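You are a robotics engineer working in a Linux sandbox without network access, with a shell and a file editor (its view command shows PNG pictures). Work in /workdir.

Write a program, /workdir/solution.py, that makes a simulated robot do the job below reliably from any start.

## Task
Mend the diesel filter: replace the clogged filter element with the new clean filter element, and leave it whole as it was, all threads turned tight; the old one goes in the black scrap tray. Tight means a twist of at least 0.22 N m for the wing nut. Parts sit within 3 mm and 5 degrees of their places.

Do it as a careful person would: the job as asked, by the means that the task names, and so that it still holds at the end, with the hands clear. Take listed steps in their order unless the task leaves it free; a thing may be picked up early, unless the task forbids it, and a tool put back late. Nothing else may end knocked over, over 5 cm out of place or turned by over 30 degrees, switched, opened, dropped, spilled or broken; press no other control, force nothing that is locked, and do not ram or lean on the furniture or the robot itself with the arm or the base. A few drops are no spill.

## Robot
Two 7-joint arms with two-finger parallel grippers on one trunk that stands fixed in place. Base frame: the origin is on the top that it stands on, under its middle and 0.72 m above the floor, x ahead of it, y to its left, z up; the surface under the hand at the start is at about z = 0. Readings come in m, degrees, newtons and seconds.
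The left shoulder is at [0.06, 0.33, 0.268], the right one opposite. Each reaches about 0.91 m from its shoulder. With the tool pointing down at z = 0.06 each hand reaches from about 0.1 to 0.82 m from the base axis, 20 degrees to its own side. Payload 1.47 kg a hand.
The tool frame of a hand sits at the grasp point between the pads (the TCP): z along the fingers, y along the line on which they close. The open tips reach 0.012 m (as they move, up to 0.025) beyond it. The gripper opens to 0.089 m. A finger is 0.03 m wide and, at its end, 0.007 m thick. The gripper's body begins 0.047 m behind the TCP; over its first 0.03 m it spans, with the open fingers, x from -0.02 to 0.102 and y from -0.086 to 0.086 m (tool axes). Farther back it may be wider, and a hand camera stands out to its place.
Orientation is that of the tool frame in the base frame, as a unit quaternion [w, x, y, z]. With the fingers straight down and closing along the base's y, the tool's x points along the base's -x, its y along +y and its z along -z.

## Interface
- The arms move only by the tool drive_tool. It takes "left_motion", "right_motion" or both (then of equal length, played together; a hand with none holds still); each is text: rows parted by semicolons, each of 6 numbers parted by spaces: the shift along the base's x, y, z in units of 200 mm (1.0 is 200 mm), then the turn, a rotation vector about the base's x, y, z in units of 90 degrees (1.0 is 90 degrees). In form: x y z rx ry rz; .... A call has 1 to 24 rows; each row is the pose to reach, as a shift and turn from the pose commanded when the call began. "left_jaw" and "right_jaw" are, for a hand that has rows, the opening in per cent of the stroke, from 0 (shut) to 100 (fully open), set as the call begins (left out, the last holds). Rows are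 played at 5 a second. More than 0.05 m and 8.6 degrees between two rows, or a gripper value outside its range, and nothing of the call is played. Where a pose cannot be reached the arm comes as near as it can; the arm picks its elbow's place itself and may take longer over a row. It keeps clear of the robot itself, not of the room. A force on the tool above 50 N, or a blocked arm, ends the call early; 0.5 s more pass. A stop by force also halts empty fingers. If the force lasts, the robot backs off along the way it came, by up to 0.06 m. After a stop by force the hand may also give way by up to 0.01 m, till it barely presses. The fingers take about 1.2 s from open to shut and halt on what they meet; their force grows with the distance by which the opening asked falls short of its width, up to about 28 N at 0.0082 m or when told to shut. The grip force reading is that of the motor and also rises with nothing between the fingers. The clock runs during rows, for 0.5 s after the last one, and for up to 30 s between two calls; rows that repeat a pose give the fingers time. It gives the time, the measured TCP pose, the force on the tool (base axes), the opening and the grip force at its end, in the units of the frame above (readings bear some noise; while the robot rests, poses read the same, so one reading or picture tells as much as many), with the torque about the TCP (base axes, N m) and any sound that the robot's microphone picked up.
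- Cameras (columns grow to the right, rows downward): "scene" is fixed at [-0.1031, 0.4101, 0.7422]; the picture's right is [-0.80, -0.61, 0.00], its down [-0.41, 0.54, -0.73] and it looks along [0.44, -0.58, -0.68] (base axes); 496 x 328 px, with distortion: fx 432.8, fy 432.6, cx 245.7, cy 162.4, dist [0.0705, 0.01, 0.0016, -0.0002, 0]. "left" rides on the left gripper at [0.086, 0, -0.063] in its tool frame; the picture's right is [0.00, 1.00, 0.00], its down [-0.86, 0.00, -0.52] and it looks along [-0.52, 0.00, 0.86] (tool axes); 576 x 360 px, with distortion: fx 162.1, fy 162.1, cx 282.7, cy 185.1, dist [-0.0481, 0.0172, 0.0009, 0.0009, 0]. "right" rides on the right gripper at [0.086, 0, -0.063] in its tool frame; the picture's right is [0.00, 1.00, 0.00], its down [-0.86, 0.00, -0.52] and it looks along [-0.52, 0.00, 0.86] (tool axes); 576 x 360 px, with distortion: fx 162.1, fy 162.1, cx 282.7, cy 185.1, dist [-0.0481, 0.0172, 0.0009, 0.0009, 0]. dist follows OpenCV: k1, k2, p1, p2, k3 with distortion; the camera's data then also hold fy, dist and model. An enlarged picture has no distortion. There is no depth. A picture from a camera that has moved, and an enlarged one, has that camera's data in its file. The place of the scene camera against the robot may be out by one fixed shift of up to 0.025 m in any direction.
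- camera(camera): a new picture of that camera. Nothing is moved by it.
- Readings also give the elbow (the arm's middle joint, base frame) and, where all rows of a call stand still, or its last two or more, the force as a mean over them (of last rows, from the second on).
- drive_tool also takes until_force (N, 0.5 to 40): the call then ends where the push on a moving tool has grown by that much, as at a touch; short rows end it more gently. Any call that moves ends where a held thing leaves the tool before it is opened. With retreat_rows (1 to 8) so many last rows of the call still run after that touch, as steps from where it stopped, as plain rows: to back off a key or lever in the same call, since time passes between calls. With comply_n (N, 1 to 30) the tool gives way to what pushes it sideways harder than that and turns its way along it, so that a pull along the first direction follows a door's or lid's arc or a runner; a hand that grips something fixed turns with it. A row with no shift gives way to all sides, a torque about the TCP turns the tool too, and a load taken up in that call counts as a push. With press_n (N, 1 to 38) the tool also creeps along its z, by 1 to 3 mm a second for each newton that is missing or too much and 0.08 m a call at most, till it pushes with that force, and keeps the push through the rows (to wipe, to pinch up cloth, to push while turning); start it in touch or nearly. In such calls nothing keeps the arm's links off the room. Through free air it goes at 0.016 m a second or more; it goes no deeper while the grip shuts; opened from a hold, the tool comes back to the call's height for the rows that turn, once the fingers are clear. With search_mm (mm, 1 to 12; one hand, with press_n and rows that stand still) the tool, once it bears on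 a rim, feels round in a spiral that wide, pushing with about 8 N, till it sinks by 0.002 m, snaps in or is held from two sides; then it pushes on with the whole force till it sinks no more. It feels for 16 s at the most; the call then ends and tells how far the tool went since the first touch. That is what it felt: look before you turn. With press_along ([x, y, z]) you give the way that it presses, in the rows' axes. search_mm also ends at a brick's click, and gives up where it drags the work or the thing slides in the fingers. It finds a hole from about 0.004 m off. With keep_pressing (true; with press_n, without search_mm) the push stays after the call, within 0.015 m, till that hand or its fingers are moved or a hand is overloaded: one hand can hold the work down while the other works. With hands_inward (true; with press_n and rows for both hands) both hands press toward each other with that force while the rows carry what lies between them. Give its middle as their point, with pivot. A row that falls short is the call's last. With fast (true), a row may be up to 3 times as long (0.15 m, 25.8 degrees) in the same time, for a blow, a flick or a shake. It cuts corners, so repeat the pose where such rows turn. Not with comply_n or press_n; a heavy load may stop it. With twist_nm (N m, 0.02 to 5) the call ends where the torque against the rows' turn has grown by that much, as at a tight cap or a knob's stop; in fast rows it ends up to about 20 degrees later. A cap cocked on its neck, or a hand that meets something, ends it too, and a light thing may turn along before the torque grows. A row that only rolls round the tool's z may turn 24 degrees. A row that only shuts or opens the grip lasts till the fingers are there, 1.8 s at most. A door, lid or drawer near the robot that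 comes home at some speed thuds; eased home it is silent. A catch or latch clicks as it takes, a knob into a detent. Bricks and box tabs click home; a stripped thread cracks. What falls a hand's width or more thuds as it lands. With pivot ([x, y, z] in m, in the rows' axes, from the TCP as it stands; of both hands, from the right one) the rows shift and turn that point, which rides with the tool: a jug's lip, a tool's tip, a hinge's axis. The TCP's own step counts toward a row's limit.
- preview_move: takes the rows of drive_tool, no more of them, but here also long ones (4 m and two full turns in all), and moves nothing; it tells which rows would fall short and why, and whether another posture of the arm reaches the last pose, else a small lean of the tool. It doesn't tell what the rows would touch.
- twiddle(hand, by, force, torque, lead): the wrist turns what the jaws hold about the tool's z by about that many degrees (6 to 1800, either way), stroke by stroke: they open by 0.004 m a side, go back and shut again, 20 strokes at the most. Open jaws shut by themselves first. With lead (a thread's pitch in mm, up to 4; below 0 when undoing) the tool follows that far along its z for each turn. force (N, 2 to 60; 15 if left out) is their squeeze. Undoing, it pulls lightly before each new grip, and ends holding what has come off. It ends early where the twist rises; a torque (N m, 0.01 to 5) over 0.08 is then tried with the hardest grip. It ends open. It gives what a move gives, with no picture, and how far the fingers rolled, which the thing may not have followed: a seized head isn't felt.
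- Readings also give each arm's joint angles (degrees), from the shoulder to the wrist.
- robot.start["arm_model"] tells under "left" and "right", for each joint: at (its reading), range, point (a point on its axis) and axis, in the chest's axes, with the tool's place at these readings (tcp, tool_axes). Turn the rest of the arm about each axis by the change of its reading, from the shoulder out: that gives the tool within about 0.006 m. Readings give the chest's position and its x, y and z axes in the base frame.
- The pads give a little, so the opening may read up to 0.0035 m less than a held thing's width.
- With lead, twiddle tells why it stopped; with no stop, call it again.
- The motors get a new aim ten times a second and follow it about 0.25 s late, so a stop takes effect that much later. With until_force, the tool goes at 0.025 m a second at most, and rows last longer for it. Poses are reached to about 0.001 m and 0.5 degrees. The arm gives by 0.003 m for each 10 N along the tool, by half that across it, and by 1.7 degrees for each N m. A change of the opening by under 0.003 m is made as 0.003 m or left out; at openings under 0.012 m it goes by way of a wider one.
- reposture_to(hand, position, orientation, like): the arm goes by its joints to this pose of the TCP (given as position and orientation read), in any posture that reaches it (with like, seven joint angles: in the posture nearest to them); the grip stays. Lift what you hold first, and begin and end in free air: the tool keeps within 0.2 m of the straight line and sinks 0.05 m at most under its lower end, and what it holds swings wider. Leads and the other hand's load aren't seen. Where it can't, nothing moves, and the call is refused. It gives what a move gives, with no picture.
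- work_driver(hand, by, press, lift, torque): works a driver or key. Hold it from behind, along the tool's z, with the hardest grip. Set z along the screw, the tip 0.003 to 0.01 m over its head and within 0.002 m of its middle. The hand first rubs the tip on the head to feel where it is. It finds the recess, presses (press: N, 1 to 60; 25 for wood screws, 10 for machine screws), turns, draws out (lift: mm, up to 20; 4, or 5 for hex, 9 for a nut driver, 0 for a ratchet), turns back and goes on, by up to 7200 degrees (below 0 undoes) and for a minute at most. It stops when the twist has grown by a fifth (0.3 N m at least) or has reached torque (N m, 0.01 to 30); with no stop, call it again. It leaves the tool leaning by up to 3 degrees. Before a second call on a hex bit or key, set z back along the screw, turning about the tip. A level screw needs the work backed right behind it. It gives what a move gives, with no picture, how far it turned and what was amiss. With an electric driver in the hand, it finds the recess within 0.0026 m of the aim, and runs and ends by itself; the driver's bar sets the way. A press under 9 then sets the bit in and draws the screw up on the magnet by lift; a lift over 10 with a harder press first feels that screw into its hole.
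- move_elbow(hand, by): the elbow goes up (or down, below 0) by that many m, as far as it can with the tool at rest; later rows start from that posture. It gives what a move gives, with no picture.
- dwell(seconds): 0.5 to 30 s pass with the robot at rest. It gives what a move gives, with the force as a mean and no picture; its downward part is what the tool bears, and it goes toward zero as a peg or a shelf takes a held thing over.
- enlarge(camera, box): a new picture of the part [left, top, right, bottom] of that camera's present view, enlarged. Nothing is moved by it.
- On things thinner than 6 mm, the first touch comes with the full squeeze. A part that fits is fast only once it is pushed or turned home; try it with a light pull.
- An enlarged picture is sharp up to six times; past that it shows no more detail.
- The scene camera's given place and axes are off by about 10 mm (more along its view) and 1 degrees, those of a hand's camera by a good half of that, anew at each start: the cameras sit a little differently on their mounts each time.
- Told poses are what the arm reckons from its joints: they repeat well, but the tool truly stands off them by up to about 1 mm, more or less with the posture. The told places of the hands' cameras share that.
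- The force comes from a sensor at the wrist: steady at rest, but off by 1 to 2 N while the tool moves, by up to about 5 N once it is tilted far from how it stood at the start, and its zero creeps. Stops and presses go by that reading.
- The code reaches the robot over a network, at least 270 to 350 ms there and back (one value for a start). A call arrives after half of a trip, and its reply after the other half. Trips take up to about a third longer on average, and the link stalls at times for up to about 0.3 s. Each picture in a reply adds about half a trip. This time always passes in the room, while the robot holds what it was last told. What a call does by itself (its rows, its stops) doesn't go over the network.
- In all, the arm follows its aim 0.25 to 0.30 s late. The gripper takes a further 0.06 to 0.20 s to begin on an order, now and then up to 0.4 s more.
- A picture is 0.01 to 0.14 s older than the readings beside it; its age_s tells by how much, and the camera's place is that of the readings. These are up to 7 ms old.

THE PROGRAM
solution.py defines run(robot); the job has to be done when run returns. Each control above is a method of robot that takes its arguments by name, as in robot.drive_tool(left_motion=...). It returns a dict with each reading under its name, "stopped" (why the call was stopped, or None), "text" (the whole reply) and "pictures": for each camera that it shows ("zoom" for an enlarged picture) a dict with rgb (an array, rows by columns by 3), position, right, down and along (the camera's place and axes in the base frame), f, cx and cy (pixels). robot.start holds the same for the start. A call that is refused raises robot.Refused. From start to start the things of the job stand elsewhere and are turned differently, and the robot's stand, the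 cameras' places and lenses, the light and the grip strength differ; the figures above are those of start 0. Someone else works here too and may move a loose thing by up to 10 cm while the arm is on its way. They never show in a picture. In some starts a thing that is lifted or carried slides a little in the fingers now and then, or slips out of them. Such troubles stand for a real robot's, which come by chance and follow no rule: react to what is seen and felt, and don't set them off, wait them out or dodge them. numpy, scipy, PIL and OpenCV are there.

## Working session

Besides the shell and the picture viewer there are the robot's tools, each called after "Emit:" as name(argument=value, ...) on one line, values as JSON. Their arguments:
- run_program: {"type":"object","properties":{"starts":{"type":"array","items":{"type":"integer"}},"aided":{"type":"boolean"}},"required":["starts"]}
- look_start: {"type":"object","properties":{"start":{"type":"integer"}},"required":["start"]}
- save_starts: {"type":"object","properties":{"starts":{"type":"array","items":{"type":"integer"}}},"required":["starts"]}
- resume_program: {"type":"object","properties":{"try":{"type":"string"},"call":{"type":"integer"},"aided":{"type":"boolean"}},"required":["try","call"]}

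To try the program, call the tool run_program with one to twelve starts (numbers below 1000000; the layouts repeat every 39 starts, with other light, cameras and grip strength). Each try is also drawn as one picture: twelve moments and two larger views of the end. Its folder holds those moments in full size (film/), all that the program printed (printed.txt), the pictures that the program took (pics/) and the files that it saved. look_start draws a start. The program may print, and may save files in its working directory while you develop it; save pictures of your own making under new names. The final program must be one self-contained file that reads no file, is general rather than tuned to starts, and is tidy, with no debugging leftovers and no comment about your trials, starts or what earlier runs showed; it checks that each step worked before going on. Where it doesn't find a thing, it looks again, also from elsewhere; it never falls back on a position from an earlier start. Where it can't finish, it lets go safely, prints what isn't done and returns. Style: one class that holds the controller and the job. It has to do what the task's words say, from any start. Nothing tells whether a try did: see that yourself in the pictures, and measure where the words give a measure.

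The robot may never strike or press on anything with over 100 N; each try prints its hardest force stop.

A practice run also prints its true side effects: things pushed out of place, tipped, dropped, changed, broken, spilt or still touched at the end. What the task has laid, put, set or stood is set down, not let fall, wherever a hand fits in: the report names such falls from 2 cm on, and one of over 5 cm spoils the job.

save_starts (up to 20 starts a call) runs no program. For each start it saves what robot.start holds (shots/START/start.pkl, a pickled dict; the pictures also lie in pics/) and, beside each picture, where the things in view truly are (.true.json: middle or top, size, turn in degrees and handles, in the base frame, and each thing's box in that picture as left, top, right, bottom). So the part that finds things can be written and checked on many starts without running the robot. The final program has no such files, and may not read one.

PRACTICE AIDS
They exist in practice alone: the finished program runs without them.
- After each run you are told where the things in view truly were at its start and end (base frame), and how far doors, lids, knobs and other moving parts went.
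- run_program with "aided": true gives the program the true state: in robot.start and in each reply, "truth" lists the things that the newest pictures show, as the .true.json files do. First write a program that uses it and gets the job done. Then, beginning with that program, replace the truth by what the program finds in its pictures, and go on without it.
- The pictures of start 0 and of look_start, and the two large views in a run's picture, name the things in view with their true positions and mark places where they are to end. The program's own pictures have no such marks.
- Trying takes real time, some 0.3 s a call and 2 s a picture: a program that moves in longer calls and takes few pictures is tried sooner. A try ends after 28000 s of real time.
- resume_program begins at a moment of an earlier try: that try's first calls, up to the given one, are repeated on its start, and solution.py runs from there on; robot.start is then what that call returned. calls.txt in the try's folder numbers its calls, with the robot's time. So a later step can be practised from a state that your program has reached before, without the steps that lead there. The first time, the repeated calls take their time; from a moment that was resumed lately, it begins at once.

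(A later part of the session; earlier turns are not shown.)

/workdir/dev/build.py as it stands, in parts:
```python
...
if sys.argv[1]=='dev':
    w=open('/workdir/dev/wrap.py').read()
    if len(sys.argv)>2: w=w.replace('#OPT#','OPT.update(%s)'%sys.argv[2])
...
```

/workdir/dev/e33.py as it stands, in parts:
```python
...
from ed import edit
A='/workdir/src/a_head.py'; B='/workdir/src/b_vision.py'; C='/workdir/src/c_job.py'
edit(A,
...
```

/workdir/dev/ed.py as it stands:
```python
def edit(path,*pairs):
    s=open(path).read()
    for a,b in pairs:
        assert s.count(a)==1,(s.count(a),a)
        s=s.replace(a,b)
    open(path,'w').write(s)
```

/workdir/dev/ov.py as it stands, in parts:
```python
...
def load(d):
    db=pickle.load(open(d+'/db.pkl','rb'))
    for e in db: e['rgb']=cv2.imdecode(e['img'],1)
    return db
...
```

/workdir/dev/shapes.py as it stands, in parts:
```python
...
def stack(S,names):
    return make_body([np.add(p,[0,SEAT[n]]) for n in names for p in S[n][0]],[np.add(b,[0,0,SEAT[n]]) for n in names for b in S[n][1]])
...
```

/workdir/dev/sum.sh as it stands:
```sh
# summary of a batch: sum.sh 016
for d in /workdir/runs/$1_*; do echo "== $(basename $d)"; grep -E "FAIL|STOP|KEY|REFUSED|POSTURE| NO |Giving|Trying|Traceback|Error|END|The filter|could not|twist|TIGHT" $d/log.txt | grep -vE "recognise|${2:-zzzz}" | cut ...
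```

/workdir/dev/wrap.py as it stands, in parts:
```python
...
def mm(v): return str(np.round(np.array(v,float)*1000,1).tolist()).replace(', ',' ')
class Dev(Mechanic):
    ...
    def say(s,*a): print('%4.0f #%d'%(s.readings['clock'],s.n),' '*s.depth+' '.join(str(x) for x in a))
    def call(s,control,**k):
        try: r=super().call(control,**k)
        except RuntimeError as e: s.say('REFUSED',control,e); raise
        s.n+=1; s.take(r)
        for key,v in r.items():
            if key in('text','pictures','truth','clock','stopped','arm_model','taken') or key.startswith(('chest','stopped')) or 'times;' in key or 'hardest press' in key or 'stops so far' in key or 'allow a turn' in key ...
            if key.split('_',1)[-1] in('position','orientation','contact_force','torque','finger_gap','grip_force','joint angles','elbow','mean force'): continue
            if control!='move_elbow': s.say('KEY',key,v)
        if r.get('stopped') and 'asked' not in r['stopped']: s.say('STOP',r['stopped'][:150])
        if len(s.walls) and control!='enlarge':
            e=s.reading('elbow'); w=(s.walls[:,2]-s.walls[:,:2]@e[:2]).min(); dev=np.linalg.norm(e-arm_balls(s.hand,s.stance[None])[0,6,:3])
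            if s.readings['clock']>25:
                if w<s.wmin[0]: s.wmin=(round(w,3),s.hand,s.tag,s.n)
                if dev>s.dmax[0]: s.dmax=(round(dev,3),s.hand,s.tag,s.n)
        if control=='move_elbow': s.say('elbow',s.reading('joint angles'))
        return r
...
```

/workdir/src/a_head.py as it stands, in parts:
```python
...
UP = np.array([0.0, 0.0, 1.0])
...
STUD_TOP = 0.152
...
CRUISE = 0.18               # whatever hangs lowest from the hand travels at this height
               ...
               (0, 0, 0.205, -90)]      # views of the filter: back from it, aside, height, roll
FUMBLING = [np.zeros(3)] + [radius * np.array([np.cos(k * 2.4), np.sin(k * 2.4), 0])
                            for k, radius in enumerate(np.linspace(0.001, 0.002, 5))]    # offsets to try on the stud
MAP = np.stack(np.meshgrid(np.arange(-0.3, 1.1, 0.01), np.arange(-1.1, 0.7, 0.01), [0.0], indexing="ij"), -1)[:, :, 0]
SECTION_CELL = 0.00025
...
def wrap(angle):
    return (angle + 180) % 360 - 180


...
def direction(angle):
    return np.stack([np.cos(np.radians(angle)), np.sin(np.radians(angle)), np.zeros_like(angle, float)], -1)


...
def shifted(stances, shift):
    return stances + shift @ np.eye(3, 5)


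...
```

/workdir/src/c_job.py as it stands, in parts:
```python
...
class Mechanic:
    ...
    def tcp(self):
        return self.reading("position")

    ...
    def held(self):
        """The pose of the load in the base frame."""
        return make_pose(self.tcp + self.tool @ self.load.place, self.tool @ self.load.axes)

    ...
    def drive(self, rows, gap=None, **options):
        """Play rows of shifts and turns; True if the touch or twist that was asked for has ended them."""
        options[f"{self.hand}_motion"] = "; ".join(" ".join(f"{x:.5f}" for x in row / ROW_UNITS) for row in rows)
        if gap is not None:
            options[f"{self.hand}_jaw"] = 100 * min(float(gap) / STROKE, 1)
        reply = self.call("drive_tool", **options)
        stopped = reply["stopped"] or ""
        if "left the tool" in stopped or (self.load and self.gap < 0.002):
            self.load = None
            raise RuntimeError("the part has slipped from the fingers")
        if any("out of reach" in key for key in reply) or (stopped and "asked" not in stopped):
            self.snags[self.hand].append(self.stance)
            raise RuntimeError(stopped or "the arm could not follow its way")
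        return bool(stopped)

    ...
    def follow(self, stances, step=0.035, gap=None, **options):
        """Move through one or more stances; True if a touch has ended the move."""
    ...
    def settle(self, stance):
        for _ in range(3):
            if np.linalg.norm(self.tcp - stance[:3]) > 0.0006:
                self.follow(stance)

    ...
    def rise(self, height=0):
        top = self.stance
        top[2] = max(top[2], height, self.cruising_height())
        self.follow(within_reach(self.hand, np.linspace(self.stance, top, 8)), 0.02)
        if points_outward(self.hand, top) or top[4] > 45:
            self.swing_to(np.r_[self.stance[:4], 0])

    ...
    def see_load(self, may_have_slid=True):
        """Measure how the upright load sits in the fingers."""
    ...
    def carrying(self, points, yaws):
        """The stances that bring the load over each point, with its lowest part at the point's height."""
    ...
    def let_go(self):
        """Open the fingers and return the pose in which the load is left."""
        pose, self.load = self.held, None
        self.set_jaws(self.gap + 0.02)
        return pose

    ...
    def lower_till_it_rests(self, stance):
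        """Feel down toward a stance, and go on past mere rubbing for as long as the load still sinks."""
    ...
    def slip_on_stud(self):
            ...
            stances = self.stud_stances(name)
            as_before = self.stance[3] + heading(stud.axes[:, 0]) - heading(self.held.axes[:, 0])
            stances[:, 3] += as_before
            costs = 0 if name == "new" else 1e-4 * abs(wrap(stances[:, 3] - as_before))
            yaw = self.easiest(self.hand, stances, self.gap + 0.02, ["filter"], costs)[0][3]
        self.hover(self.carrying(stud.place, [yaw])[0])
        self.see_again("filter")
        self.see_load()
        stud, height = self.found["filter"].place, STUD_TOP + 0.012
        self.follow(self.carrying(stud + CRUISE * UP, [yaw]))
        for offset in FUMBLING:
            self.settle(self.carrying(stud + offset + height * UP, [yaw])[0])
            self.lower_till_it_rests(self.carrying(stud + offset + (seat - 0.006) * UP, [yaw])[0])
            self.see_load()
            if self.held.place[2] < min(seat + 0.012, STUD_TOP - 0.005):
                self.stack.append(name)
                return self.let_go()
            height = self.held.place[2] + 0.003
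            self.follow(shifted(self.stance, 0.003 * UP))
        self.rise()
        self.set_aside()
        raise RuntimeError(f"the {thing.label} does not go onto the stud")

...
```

Emit:
resume_program(try="032_start110", call=291, aided=true)

```text
start 110: the program ran to its end; ended at 581 s after 5 calls; force stops 0; side effects: ff cup is still touched; picture: runs/034_start110/film.png
truly, at the start (base frame, m): filter bowl middle [0.196, 0.085, 0.076], turned -117.0 degrees; clean filter element middle [0.29, 0.338, 0.038], turned -174.0 degrees; filter lid middle [0.196, 0.085, 0.091], turned -117.0 degrees; wing nut middle [0.196, 0.085, 0.147], turned -117.0 degrees; scrap top [0.123, -0.145, 0.004], turned -54.0 degrees; leaflet middle [0.59, -0.094, 0.133], turned -99.0 degrees
truly, at the end (base frame, m): filter bowl middle [0.196, 0.085, 0.076], turned -117.0 degrees; clean filter element middle [0.196, 0.084, 0.06], turned 129.0 degrees; brass clamp cup middle [0.196, 0.084, 0.105], turned -109.0 degrees; filter lid middle [0.4, 0.081, 0.045], turned -126.0 degrees; wing nut middle [0.341, -0.059, 0.012], turned -126.0 degrees; clogged filter element middle [0.127, -0.119, 0.042], turned -128.0 degrees; scrap top [0.123, -0.145, 0.004], turned -54.0 degrees; black scrap tray middle [0.123, -0.145, 0.02], turned -54.0 degrees; leaflet middle [0.59, -0.094, 0.133], turned -99.0 degrees
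569.8 [0.1976, 0.083, 0.1812] [0.6, -0.2, -0.5] 0.0229 None [('filter bowl', [0.196, 0.085, 0.076], 0, -117.0), ('brass clamp cup', [0.199, 0.082, 0.16], 1, -109.0), ('wing nut', [0.341, -0.059, 0.012], 0, -126.0)]
clock: 578.5
left_position: [0.1949, 0.0857, 0.1263]
left_orientation: [0.0, 0.951, -0.31, 0.001]
left_contact_force: [0.3, -0.3, 0.4]
left_mean force: [0.26, -0.08, 1.68]
left_torque: [0.06, 0.08, 0.01]
left_finger_gap: 0.0229
left_grip_force: 27.7
left_joint angles: [46.7, -31.1, 15.5, 162.6, 10.7, 47.9, 16.8]
left_elbow: [-0.0242, 0.3988, 0.5451]
right_position: [-0.1282, -0.2617, 0.6299]
right_orientation: [0.0, 0.174, 0.985, 0.001]
right_contact_force: [0.6, 0.0, 0.0]
right_mean force: [0.47, 0.17, -0.05]
right_torque: [0.02, 0.13, 0.0]
right_finger_gap: 0.0437
right_grip_force: 0.1
right_joint angles: [152.8, -16.9, 3.7, 56.5, 1.6, 140.4, -2.4]
right_elbow: [0.09, -0.3489, 0.564]
left joints allow a turn about the tool's z of: [250.0, -200.0]
the left tool went since the first touch: [-0.0026, 0.0024, -0.0548]
chest position: [-0.0001, -0.0, 0.2679]
chest axes: [[1.0, 0.0, 0.0], [0.0, 1.0, 0.0], [0.0, 0.0, 1.0]]
stopped in row 2 (left hand): it sank and bears again, or is held from two sides; the commanded pose is now the measured one
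578.5 [0.1949, 0.0857, 0.1263] [0.3, -0.3, 0.4] 0.0229 stopped in row 2 (left hand): it sank and bears again, or is held from two sides; the commanded pose is now the measured one [('filter bowl', [0.196, 0.085, 0.076], 0, -117.0), ('brass clamp cup', [0.196, 0.084, 0.105], 0, -109.0), ('wing nut', [0.341, -0.059, 0.012], 0, -126.0)]
[('filter bowl', [0.196, 0.085, 0.076], 0, -117.0), ('clean filter element', [0.196, 0.084, 0.06], 0, 129.0), ('brass clamp cup', [0.196, 0.084, 0.105], 0, -109.0), ('filter lid', [0.4, 0.081, 0.045], 0, -126.0), ('wing nut', [0.341, -0.059, 0.012], 0, -126.0), ('clogged filter element', [0.127, -0.119, 0.042], 0, -128.0), ('scrap', None, None, -54.0), ('black scrap tray', [0.123, -0.145, 0.02], 0, -54.0), ('leaflet', [0.59, -0.094, 0.133], 0, -99.0)]
580.8 [0.1949, 0.0857, 0.1263] [0.4, -0.3, 0.3] 0.0229 None [('filter bowl', [0.196, 0.085, 0.076], 0, -117.0), ('brass clamp cup', [0.196, 0.084, 0.105], 0, -109.0), ('wing nut', [0.341, -0.059, 0.012], 0, -126.0)]
```

```bash
cd /workdir && cat runs/033_*/printed.txt runs/034_*/printed.txt | cut -c1-700
```

```text
680.2 [0.2832, -0.1989, 0.1775] [-0.1, -0.5, -0.1] 0.0179 None [('filter bowl', [0.283, -0.199, 0.076], 0, -58.0), ('wing nut', [0.283, -0.198, 0.162], 0, 121.0)]
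clock: 683.4
left_position: [-0.128, 0.2619, 0.6301]
left_orientation: [0.001, -0.174, 0.985, -0.002]
left_contact_force: [1.2, -0.1, 0.1]
left_mean force: [1.25, -0.1, 0.03]
left_torque: [0.01, 0.2, -0.02]
left_finger_gap: 0.0889
left_grip_force: 0.1
left_joint angles: [152.5, -16.8, 4.0, 56.3, 1.5, 140.6, -2.5]
left_elbow: [0.089, 0.349, 0.564]
right_position: [0.2829, -0.1997, 0.1693]
right_orientation: [0.002, 0.498, 0.867, 0.0]
right_contact_force: [0.1, -0.4, 0.3]
right_mean force: [-1.64, -1.3, 3.71]
right_torque: [0.08, -0.01, 0.01]
right_finger_gap: 0.0179
right_grip_force: 23.1
right_joint angles: [35.0, -41.1, -4.5, 161.5, -3.6, 59.4, -86.8]
right_elbow: [-0.0629, -0.4211, 0.5231]
right joints allow a turn about the tool's z of: [320.0, -150.0]
the right tool went since the first touch: [-0.0004, -0.0009, -0.0081]
chest position: [0.0001, -0.0, 0.268]
chest axes: [[1.0, 0.0, 0.0], [0.0, 1.0, 0.0], [0.0, 0.0, 1.0]]
stopped in row 2 (right hand): it sank and bears again, or is held from two sides; the commanded pose is now the measured one
683.4 [0.2829, -0.1997, 0.1693] [0.1, -0.4, 0.3] 0.0179 stopped in row 2 (right hand): it sank and bears again, or is held from two sides; the commanded pose is now the measured one [('filter bowl', [0.283, -0.199, 0.076], 0, -58.0), ('wing nut', [0.283, -0.199, 0.154], 0, 121.0)]
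[('filter bowl', [0.283, -0.199, 0.076], 0, -58.0), ('clean filter element', [0.284, -0.199, 0.06], 0, 164.0), ('filter lid', [0.283, -0.199, 0.091], 0, -56.0), ('wing nut', [0.283, -0.199, 0.154], 0, 121.0), ('clogged filter element', [0.249, -0.436, 0.042], 0, -118.0), ('scrap', None, None, -104.0), ('black scrap tray', [0.234, -0.411, 0.02], 0, -104.0), ('leaflet', [0.582, -0.097, 0.133], 0, -76.0)]
685.8 [0.2829, -0.1997, 0.1693] [-0.2, -0.4, 0.0] 0.0179 None [('filter bowl', [0.283, -0.199, 0.076], 0, -58.0), ('wing nut', [0.283, -0.199, 0.154], 0, 121.0)]
569.8 [0.1976, 0.083, 0.1812] [0.6, -0.2, -0.5] 0.0229 None [('filter bowl', [0.196, 0.085, 0.076], 0, -117.0), ('brass clamp cup', [0.199, 0.082, 0.16], 1, -109.0), ('wing nut', [0.341, -0.059, 0.012], 0, -126.0)]
clock: 578.5
left_position: [0.1949, 0.0857, 0.1263]
left_orientation: [0.0, 0.951, -0.31, 0.001]
left_contact_force: [0.3, -0.3, 0.4]
left_mean force: [0.26, -0.08, 1.68]
left_torque: [0.06, 0.08, 0.01]
left_finger_gap: 0.0229
left_grip_force: 27.7
left_joint angles: [46.7, -31.1, 15.5, 162.6, 10.7, 47.9, 16.8]
left_elbow: [-0.0242, 0.3988, 0.5451]
right_position: [-0.1282, -0.2617, 0.6299]
right_orientation: [0.0, 0.174, 0.985, 0.001]
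right_contact_force: [0.6, 0.0, 0.0]
right_mean force: [0.47, 0.17, -0.05]
right_torque: [0.02, 0.13, 0.0]
right_finger_gap: 0.0437
right_grip_force: 0.1
right_joint angles: [152.8, -16.9, 3.7, 56.5, 1.6, 140.4, -2.4]
right_elbow: [0.09, -0.3489, 0.564]
left joints allow a turn about the tool's z of: [250.0, -200.0]
the left tool went since the first touch: [-0.0026, 0.0024, -0.0548]
chest position: [-0.0001, -0.0, 0.2679]
chest axes: [[1.0, 0.0, 0.0], [0.0, 1.0, 0.0], [0.0, 0.0, 1.0]]
stopped in row 2 (left hand): it sank and bears again, or is held from two sides; the commanded pose is now the measured one
578.5 [0.1949, 0.0857, 0.1263] [0.3, -0.3, 0.4] 0.0229 stopped in row 2 (left hand): it sank and bears again, or is held from two sides; the commanded pose is now the measured one [('filter bowl', [0.196, 0.085, 0.076], 0, -117.0), ('brass clamp cup', [0.196, 0.084, 0.105], 0, -109.0), ('wing nut', [0.341, -0.059, 0.012], 0, -126.0)]
[('filter bowl', [0.196, 0.085, 0.076], 0, -117.0), ('clean filter element', [0.196, 0.084, 0.06], 0, 129.0), ('brass clamp cup', [0.196, 0.084, 0.105], 0, -109.0), ('filter lid', [0.4, 0.081, 0.045], 0, -126.0), ('wing nut', [0.341, -0.059, 0.012], 0, -126.0), ('clogged filter element', [0.127, -0.119, 0.042], 0, -128.0), ('scrap', None, None, -54.0), ('black scrap tray', [0.123, -0.145, 0.02], 0, -54.0), ('leaflet', [0.59, -0.094, 0.133], 0, -99.0)]
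580.8 [0.1949, 0.0857, 0.1263] [0.4, -0.3, 0.3] 0.0229 None [('filter bowl', [0.196, 0.085, 0.076], 0, -117.0), ('brass clamp cup', [0.196, 0.084, 0.105], 0, -109.0), ('wing nut', [0.341, -0.059, 0.012], 0, -126.0)]
```

```bash
cd /workdir && python3 - <<'E'
import sys; sys.path.insert(0,'dev')
from ed import edit
edit('src/a_head.py',
('''FUMBLING = [np.zeros(3)] + [radius * np.array([np.cos(k * 2.4), np.sin(k * 2.4), 0])
                            for k, radius in enumerate(np.linspace(0.001, 0.002, 5))]    # offsets to try on the stud
''',''))
edit('src/c_job.py',
('''        """Play rows of shifts and turns; True if the touch or twist that was asked for has ended them."""''',
'''        """Play rows of shifts and turns; True if the touch, twist or search that was asked for has ended them."""'''),
('''        if any("out of reach" in key for key in reply) or (stopped and "asked" not in stopped):
''','''        as_asked = "asked" in stopped or "search_mm" in options
        if any("out of reach" in key for key in reply) or (stopped and not as_asked):
'''),
('''        stud, height = self.found["filter"].place, STUD_TOP + 0.012
        self.follow(self.carrying(stud + CRUISE * UP, [yaw]))
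        for offset in FUMBLING:
            self.settle(self.carrying(stud + offset + height * UP, [yaw])[0])
            self.lower_till_it_rests(self.carrying(stud + offset + (seat - 0.006) * UP, [yaw])[0])
            self.see_load()
            if self.held.place[2] < min(seat + 0.012, STUD_TOP - 0.005):
                self.stack.append(name)
                return self.let_go()
            height = self.held.place[2] + 0.003
            self.follow(shifted(self.stance, 0.003 * UP))
        self.rise()
''','''        heights = np.array([CRUISE, STUD_TOP + 0.012, seat - 0.006])
        high, low, goal = self.carrying(self.found["filter"].place + heights[:, None] * UP, [yaw])
        self.follow(high)
        self.settle(low)
        for spiral in (0, 4, 6):
            if spiral:      # the part bears on the stud's end, so it feels round for the way in
                self.drive(np.zeros((2, 6)), press_n=6, search_mm=spiral)
                goal = np.r_[self.tcp[:2], self.carrying((seat - 0.006) * UP, [yaw])[0, 2:]]
            self.lower_till_it_rests(goal)
            self.see_load()
            if self.held.place[2] < min(seat + 0.012, STUD_TOP - 0.005):
                self.stack.append(name)
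                return self.let_go()
        self.rise()
'''))
edit('dev/wrap.py',
('''        if r.get('stopped') and 'asked' not in r['stopped']:''','''        if 'search_mm' in k: s.say('SPIRAL',k['search_mm'],(r.get('stopped') or '')[28:110],[v for key,v in r.items() if 'first touch' in key],s.truth['filter bowl']['centre'] if s.truth else '')
        elif r.get('stopped') and 'asked' not in r['stopped']:'''),
("or 'allow a turn' in key:","or 'allow a turn' in key or 'first touch' in key:"))
E
cat > dev/h_off.py <<'E'
    def see_again(s,name):
        v=super().see_again(name)
        if name=='filter' and s.tag=='slip_on_stud':
            s.rng=getattr(s,'rng',None) or np.random.default_rng(int(1e4*abs(s.found['filter'].place[0])))
            o=s.rng.uniform(0.0015,0.004)*direction(s.rng.uniform(0,360)); s.found['filter'].place=s.found['filter'].place+o
            s.say('SPIRAL offset',s.load.name,mm(o),mm(np.linalg.norm(o)))
        return v
E
sed -i 's/twist|TIGHT/twist|TIGHT|SPIRAL/' dev/sum.sh; python3 dev/build.py dev "dict(jpg=1)" dev/h_off.py; sed -n '/def slip_on_stud/,/does not go onto/p' src/c_job.py
```

```text
    def slip_on_stud(self):
        """Lower the load over the stud until it rests on its seat, or the nut on the start of the thread."""
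        name = self.load.name
        thing, stud = THINGS[name], self.found["filter"]
        seat = THREAD_START if name == "nut" else thing.seat
        if name == "nut":
            yaw = yaw_at(self.hand, stud.place, self.stroke_middle(self.hand)[0] - 90)
        else:
            stances = self.stud_stances(name)
            as_before = self.stance[3] + heading(stud.axes[:, 0]) - heading(self.held.axes[:, 0])
            stances[:, 3] += as_before
            costs = 0 if name == "new" else 1e-4 * abs(wrap(stances[:, 3] - as_before))
            yaw = self.easiest(self.hand, stances, self.gap + 0.02, ["filter"], costs)[0][3]
        self.hover(self.carrying(stud.place, [yaw])[0])
        self.see_again("filter")
        self.see_load()
        heights = np.array([CRUISE, STUD_TOP + 0.012, seat - 0.006])
        high, low, goal = self.carrying(self.found["filter"].place + heights[:, None] * UP, [yaw])
        self.follow(high)
        self.settle(low)
        for spiral in (0, 4, 6):
            if spiral:      # the part bears on the stud's end, so it feels round for the way in
                self.drive(np.zeros((2, 6)), press_n=6, search_mm=spiral)
                goal = np.r_[self.tcp[:2], self.carrying((seat - 0.006) * UP, [yaw])[0, 2:]]
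            self.lower_till_it_rests(goal)
            self.see_load()
            if self.held.place[2] < min(seat + 0.012, STUD_TOP - 0.005):
                self.stack.append(name)
                return self.let_go()
        self.rise()
        self.set_aside()
        raise RuntimeError(f"the {thing.label} does not go onto the stud")
```

Emit:
run_program(starts=[113,114,115,116,117,119,120,121,122,123,124,125], aided=true)

```text
start 113: the program ran to its end; ended at 471 s after 253 calls; force stops 0; side effects: none; picture: runs/035_start113/film.png
truly, at the start (base frame, m): filter bowl middle [0.234, 0.049, 0.076], turned -164.0 degrees; clean filter element middle [0.256, 0.238, 0.038], turned -69.0 degrees; filter lid middle [0.234, 0.049, 0.091], turned -164.0 degrees; wing nut middle [0.234, 0.049, 0.147], turned -164.0 degrees; scrap top [0.198, -0.203, 0.004], turned -70.0 degrees; leaflet middle [0.568, -0.045, 0.133], turned -107.0 degrees; black scrap tray middle [0.198, -0.203, 0.02], turned -70.0 degrees
truly, at the end (base frame, m): filter bowl middle [0.234, 0.049, 0.076], turned -164.0 degrees; clean filter element middle [0.196, 0.274, 0.038], turned -69.0 degrees; brass clamp cup middle [0.311, -0.43, 0.008], turned 114.0 degrees; filter lid middle [0.401, 0.12, 0.045], turned 169.0 degrees; wing nut middle [0.36, -0.31, 0.012], turned -167.0 degrees; clogged filter element middle [0.211, -0.179, 0.042], turned 171.0 degrees; scrap top [0.198, -0.203, 0.004], turned -70.0 degrees

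start 114: the program ran to its end; ended at 996 s after 519 calls; force stops 0; side effects: none; picture: runs/035_start114/film.png
truly, at the start (base frame, m): filter bowl middle [0.26, -0.084, 0.076], turned 14.0 degrees; clean filter element middle [0.171, 0.045, 0.038], turned 155.0 degrees; filter lid middle [0.26, -0.084, 0.091], turned 14.0 degrees; wing nut middle [0.26, -0.084, 0.147], turned 14.0 degrees; scrap top [0.369, -0.273, 0.004], turned -74.0 degrees; leaflet middle [0.563, 0.142, 0.133], turned -45.0 degrees; black scrap tray middle [0.369, -0.273, 0.02], turned -74.0 degrees
truly, at the end (base frame, m): filter bowl middle [0.258, -0.084, 0.076], turned 14.0 degrees; filter lid middle [0.258, -0.084, 0.091], turned 14.0 degrees; wing nut middle [0.258, -0.084, 0.147], turned 118.0 degrees; clogged filter element middle [0.369, -0.272, 0.042], turned -24.0 degrees; scrap top [0.369, -0.273, 0.004], turned -74.0 degrees; black scrap tray middle [0.369, -0.273, 0.02], turned -74.0 degrees; leaflet middle [0.563, 0.142, 0.133], turned -45.0 degrees

start 115: the program ran to its end; ended at 956 s after 495 calls; force stops 0; side effects: none; picture: runs/035_start115/film.png
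truly, at the start (base frame, m): filter bowl middle [0.204, -0.149, 0.076], turned -77.0 degrees; clean filter element middle [0.191, 0.05, 0.038], turned 26.0 degrees; filter lid middle [0.204, -0.149, 0.091], turned -77.0 degrees; wing nut middle [0.204, -0.149, 0.147], turned -77.0 degrees; scrap top [0.224, -0.369, 0.004], turned -92.0 degrees; leaflet middle [0.529, -0.156, 0.133], turned -91.0 degrees; black scrap tray middle [0.224, -0.369, 0.02], turned -92.0 degrees
truly, at the end (base frame, m): filter bowl middle [0.202, -0.148, 0.076], turned -77.0 degrees; clean filter element middle [0.201, -0.147, 0.06], turned 10.0 degrees; filter lid middle [0.202, -0.147, 0.091], turned -81.0 degrees; wing nut middle [0.202, -0.148, 0.147], turned -66.0 degrees; clogged filter element middle [0.244, -0.39, 0.042], turned -142.0 degrees; scrap top [0.224, -0.369, 0.004], turned -92.0 degrees; black scrap tray middle [0.224, -0.369, 0.02], turned -92.0 degrees; leaflet middle [0.529, -0.156, 0.133], turned -91.0 degrees

start 116: the program ran to its end; ended at 983 s after 498 calls; force stops 0; side effects: none; picture: runs/035_start116/film.png
truly, at the start (base frame, m): filter bowl middle [0.178, -0.032, 0.076], turned -115.0 degrees; clean filter element middle [0.194, 0.156, 0.038], turned -51.0 degrees; filter lid middle [0.178, -0.032, 0.091], turned -115.0 degrees; wing nut middle [0.178, -0.032, 0.147], turned -115.0 degrees; scrap top [0.245, -0.286, 0.004], turned -118.0 degrees; black scrap tray middle [0.245, -0.286, 0.02], turned -118.0 degrees; leaflet middle [0.505, -0.03, 0.133], turned -87.0 degrees
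truly, at the end (base frame, m): filter bowl middle [0.179, -0.033, 0.076], turned -115.0 degrees; clean filter element middle [0.179, -0.033, 0.06], turned -56.0 degrees; filter lid middle [0.179, -0.032, 0.091], turned -109.0 degrees; wing nut middle [0.179, -0.033, 0.147], turned -45.0 degrees; clogged filter element middle [0.273, -0.278, 0.042], turned -170.0 degrees; scrap top [0.245, -0.286, 0.004], turned -118.0 degrees; leaflet middle [0.505, -0.03, 0.133], turned -87.0 degrees; black scrap tray middle [0.245, -0.286, 0.02], turned -118.0 degrees

start 117: the program ran to its end; ended at 921 s after 479 calls; force stops 0; side effects: none; picture: runs/035_start117/film.png
truly, at the start (base frame, m): filter bowl middle [0.197, 0.002, 0.076], turned -107.0 degrees; clean filter element middle [0.344, 0.205, 0.038], turned 158.0 degrees; filter lid middle [0.197, 0.002, 0.091], turned -107.0 degrees; wing nut middle [0.197, 0.002, 0.147], turned -107.0 degrees; scrap top [0.273, -0.27, 0.004], turned -109.0 degrees; black scrap tray middle [0.273, -0.27, 0.02], turned -109.0 degrees; leaflet middle [0.632, -0.092, 0.133], turned -88.0 degrees
truly, at the end (base frame, m): filter bowl middle [0.197, 0.003, 0.076], turned -107.0 degrees; clean filter element middle [0.198, 0.003, 0.06], turned 160.0 degrees; filter lid middle [0.197, 0.003, 0.091], turned -97.0 degrees; wing nut middle [0.197, 0.003, 0.147], turned -50.0 degrees; clogged filter element middle [0.293, -0.276, 0.042], turned -162.0 degrees; scrap top [0.273, -0.27, 0.004], turned -109.0 degrees; black scrap tray middle [0.273, -0.27, 0.02], turned -109.0 degrees

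start 119: the program ran to its end; ended at 974 s after 489 calls; force stops 0; side effects: none; picture: runs/035_start119/film.png
truly, at the start (base frame, m): filter bowl middle [0.135, -0.161, 0.076], turned -150.0 degrees; clean filter element middle [0.088, 0.077, 0.038], turned -137.0 degrees; filter lid middle [0.135, -0.161, 0.091], turned -150.0 degrees; wing nut middle [0.135, -0.161, 0.147], turned -150.0 degrees; scrap top [0.257, -0.456, 0.004], turned -94.0 degrees; leaflet middle [0.512, -0.275, 0.133], turned -104.0 degrees; black scrap tray middle [0.257, -0.456, 0.02], turned -94.0 degrees
truly, at the end (base frame, m): filter bowl middle [0.135, -0.161, 0.076], turned -151.0 degrees; filter lid middle [0.135, -0.16, 0.091], turned -156.0 degrees; wing nut middle [0.135, -0.161, 0.147], turned -55.0 degrees; clogged filter element middle [0.258, -0.455, 0.042], turned 94.0 degrees; scrap top [0.257, -0.456, 0.004], turned -94.0 degrees

start 120: the program ran to its end; ended at 980 s after 506 calls; force stops 0; side effects: none; picture: runs/035_start120/film.png
truly, at the start (base frame, m): filter bowl middle [0.196, -0.031, 0.076], turned -140.0 degrees; clean filter element middle [0.286, 0.177, 0.038], turned -66.0 degrees; filter lid middle [0.196, -0.031, 0.091], turned -140.0 degrees; wing nut middle [0.196, -0.031, 0.147], turned -140.0 degrees; scrap top [0.249, -0.294, 0.004], turned -85.0 degrees; leaflet middle [0.623, -0.004, 0.133], turned -75.0 degrees; black scrap tray middle [0.249, -0.294, 0.02], turned -85.0 degrees
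truly, at the end (base frame, m): filter bowl middle [0.196, -0.033, 0.076], turned -140.0 degrees; clean filter element middle [0.195, -0.033, 0.06], turned -76.0 degrees; filter lid middle [0.196, -0.033, 0.091], turned -137.0 degrees; wing nut middle [0.196, -0.033, 0.147], turned -53.0 degrees; clogged filter element middle [0.268, -0.272, 0.042], turned 165.0 degrees; scrap top [0.249, -0.294, 0.004], turned -85.0 degrees; black scrap tray middle [0.249, -0.294, 0.02], turned -85.0 degrees

start 121: the program ran to its end; ended at 903 s after 474 calls; force stops 0; side effects: none; picture: runs/035_start121/film.png
truly, at the start (base frame, m): filter bowl middle [0.162, 0.014, 0.076], turned -106.0 degrees; clean filter element middle [0.347, 0.088, 0.038], turned -55.0 degrees; filter lid middle [0.162, 0.014, 0.091], turned -106.0 degrees; wing nut middle [0.162, 0.014, 0.147], turned -106.0 degrees; scrap top [0.368, -0.241, 0.004], turned -99.0 degrees; leaflet middle [0.63, 0.038, 0.133], turned -106.0 degrees; black scrap tray middle [0.368, -0.241, 0.02], turned -99.0 degrees
truly, at the end (base frame, m): filter bowl middle [0.161, 0.013, 0.076], turned -106.0 degrees; clean filter element middle [0.16, 0.013, 0.06], turned -52.0 degrees; filter lid middle [0.161, 0.013, 0.091], turned -116.0 degrees; wing nut middle [0.161, 0.013, 0.147], turned -39.0 degrees; clogged filter element middle [0.37, -0.241, 0.042], turned -151.0 degrees; scrap top [0.368, -0.241, 0.004], turned -99.0 degrees

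start 122: the program ran to its end; ended at 988 s after 507 calls; force stops 0; side effects: none; picture: runs/035_start122/film.png
truly, at the start (base frame, m): filter bowl middle [0.196, -0.139, 0.076], turned -92.0 degrees; clean filter element middle [0.215, 0.03, 0.038], turned -29.0 degrees; filter lid middle [0.196, -0.139, 0.091], turned -92.0 degrees; wing nut middle [0.196, -0.139, 0.147], turned -92.0 degrees; scrap top [0.319, -0.341, 0.004], turned -60.0 degrees; leaflet middle [0.586, -0.134, 0.133], turned -76.0 degrees; black scrap tray middle [0.319, -0.341, 0.02], turned -60.0 degrees
truly, at the end (base frame, m): filter bowl middle [0.196, -0.137, 0.076], turned -92.0 degrees; clean filter element middle [0.196, -0.137, 0.06], turned -46.0 degrees; filter lid middle [0.196, -0.137, 0.091], turned -107.0 degrees; wing nut middle [0.196, -0.137, 0.147], turned -60.0 degrees; clogged filter element middle [0.318, -0.341, 0.042], turned -142.0 degrees; scrap top [0.319, -0.341, 0.004], turned -60.0 degrees; black scrap tray middle [0.319, -0.341, 0.02], turned -60.0 degrees

start 123: the program ran to its end; ended at 939 s after 495 calls; force stops 0; side effects: none; picture: runs/035_start123/film.png
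truly, at the start (base frame, m): filter bowl middle [0.24, -0.246, 0.076], turned -132.0 degrees; clean filter element middle [0.176, -0.02, 0.038], turned -93.0 degrees; filter lid middle [0.24, -0.246, 0.091], turned -132.0 degrees; wing nut middle [0.24, -0.246, 0.147], turned -132.0 degrees; scrap top [0.265, -0.462, 0.004], turned -88.0 degrees; leaflet middle [0.559, -0.102, 0.133], turned -108.0 degrees; black scrap tray middle [0.265, -0.462, 0.02], turned -88.0 degrees
truly, at the end (base frame, m): filter bowl middle [0.241, -0.246, 0.076], turned -133.0 degrees; clean filter element middle [0.241, -0.245, 0.06], turned -126.0 degrees; filter lid middle [0.241, -0.246, 0.091], turned -131.0 degrees; wing nut middle [0.241, -0.246, 0.147], turned -95.0 degrees; clogged filter element middle [0.266, -0.461, 0.042], turned 177.0 degrees; scrap top [0.265, -0.462, 0.004], turned -88.0 degrees; black scrap tray middle [0.265, -0.462, 0.02], turned -88.0 degrees; leaflet middle [0.559, -0.102, 0.133], turned -108.0 degrees

start 124: the program ran to its end; ended at 996 s after 504 calls; force stops 0; side effects: none; picture: runs/035_start124/film.png
truly, at the start (base frame, m): filter bowl middle [0.236, -0.167, 0.076], turned -5.0 degrees; clean filter element middle [0.196, 0.006, 0.038], turned 75.0 degrees; filter lid middle [0.236, -0.167, 0.091], turned -5.0 degrees; wing nut middle [0.236, -0.167, 0.147], turned -5.0 degrees; scrap top [0.325, -0.495, 0.004], turned -119.0 degrees; black scrap tray middle [0.325, -0.495, 0.02], turned -119.0 degrees; leaflet middle [0.583, -0.311, 0.133], turned -106.0 degrees
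truly, at the end (base frame, m): filter bowl middle [0.235, -0.167, 0.076], turned -5.0 degrees; clean filter element middle [0.235, -0.166, 0.06], turned 52.0 degrees; filter lid middle [0.235, -0.166, 0.091], turned -1.0 degrees; wing nut middle [0.235, -0.167, 0.147], turned 111.0 degrees; clogged filter element middle [0.327, -0.495, 0.042], turned -75.0 degrees; scrap top [0.325, -0.495, 0.004], turned -119.0 degrees; leaflet middle [0.583, -0.311, 0.133], turned -106.0 degrees

start 125: the program ran to its end; ended at 1015 s after 512 calls; force stops 0; side effects: none; picture: runs/035_start125/film.png
truly, at the start (base frame, m): filter bowl middle [0.195, 0.075, 0.076], turned -64.0 degrees; clean filter element middle [0.37, 0.116, 0.038], turned 147.0 degrees; filter lid middle [0.195, 0.075, 0.091], turned -64.0 degrees; wing nut middle [0.195, 0.075, 0.147], turned -64.0 degrees; scrap top [0.222, -0.18, 0.004], turned -60.0 degrees; leaflet middle [0.588, 0.024, 0.133], turned -109.0 degrees; black scrap tray middle [0.222, -0.18, 0.02], turned -60.0 degrees
truly, at the end (base frame, m): filter bowl middle [0.194, 0.074, 0.076], turned -64.0 degrees; clean filter element middle [0.194, 0.074, 0.06], turned 113.0 degrees; filter lid middle [0.195, 0.074, 0.091], turned -68.0 degrees; wing nut middle [0.194, 0.074, 0.147], turned -41.0 degrees; clogged filter element middle [0.239, -0.171, 0.042], turned -79.0 degrees; scrap top [0.222, -0.18, 0.004], turned -60.0 degrees; black scrap tray middle [0.222, -0.18, 0.02], turned -60.0 degrees
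```

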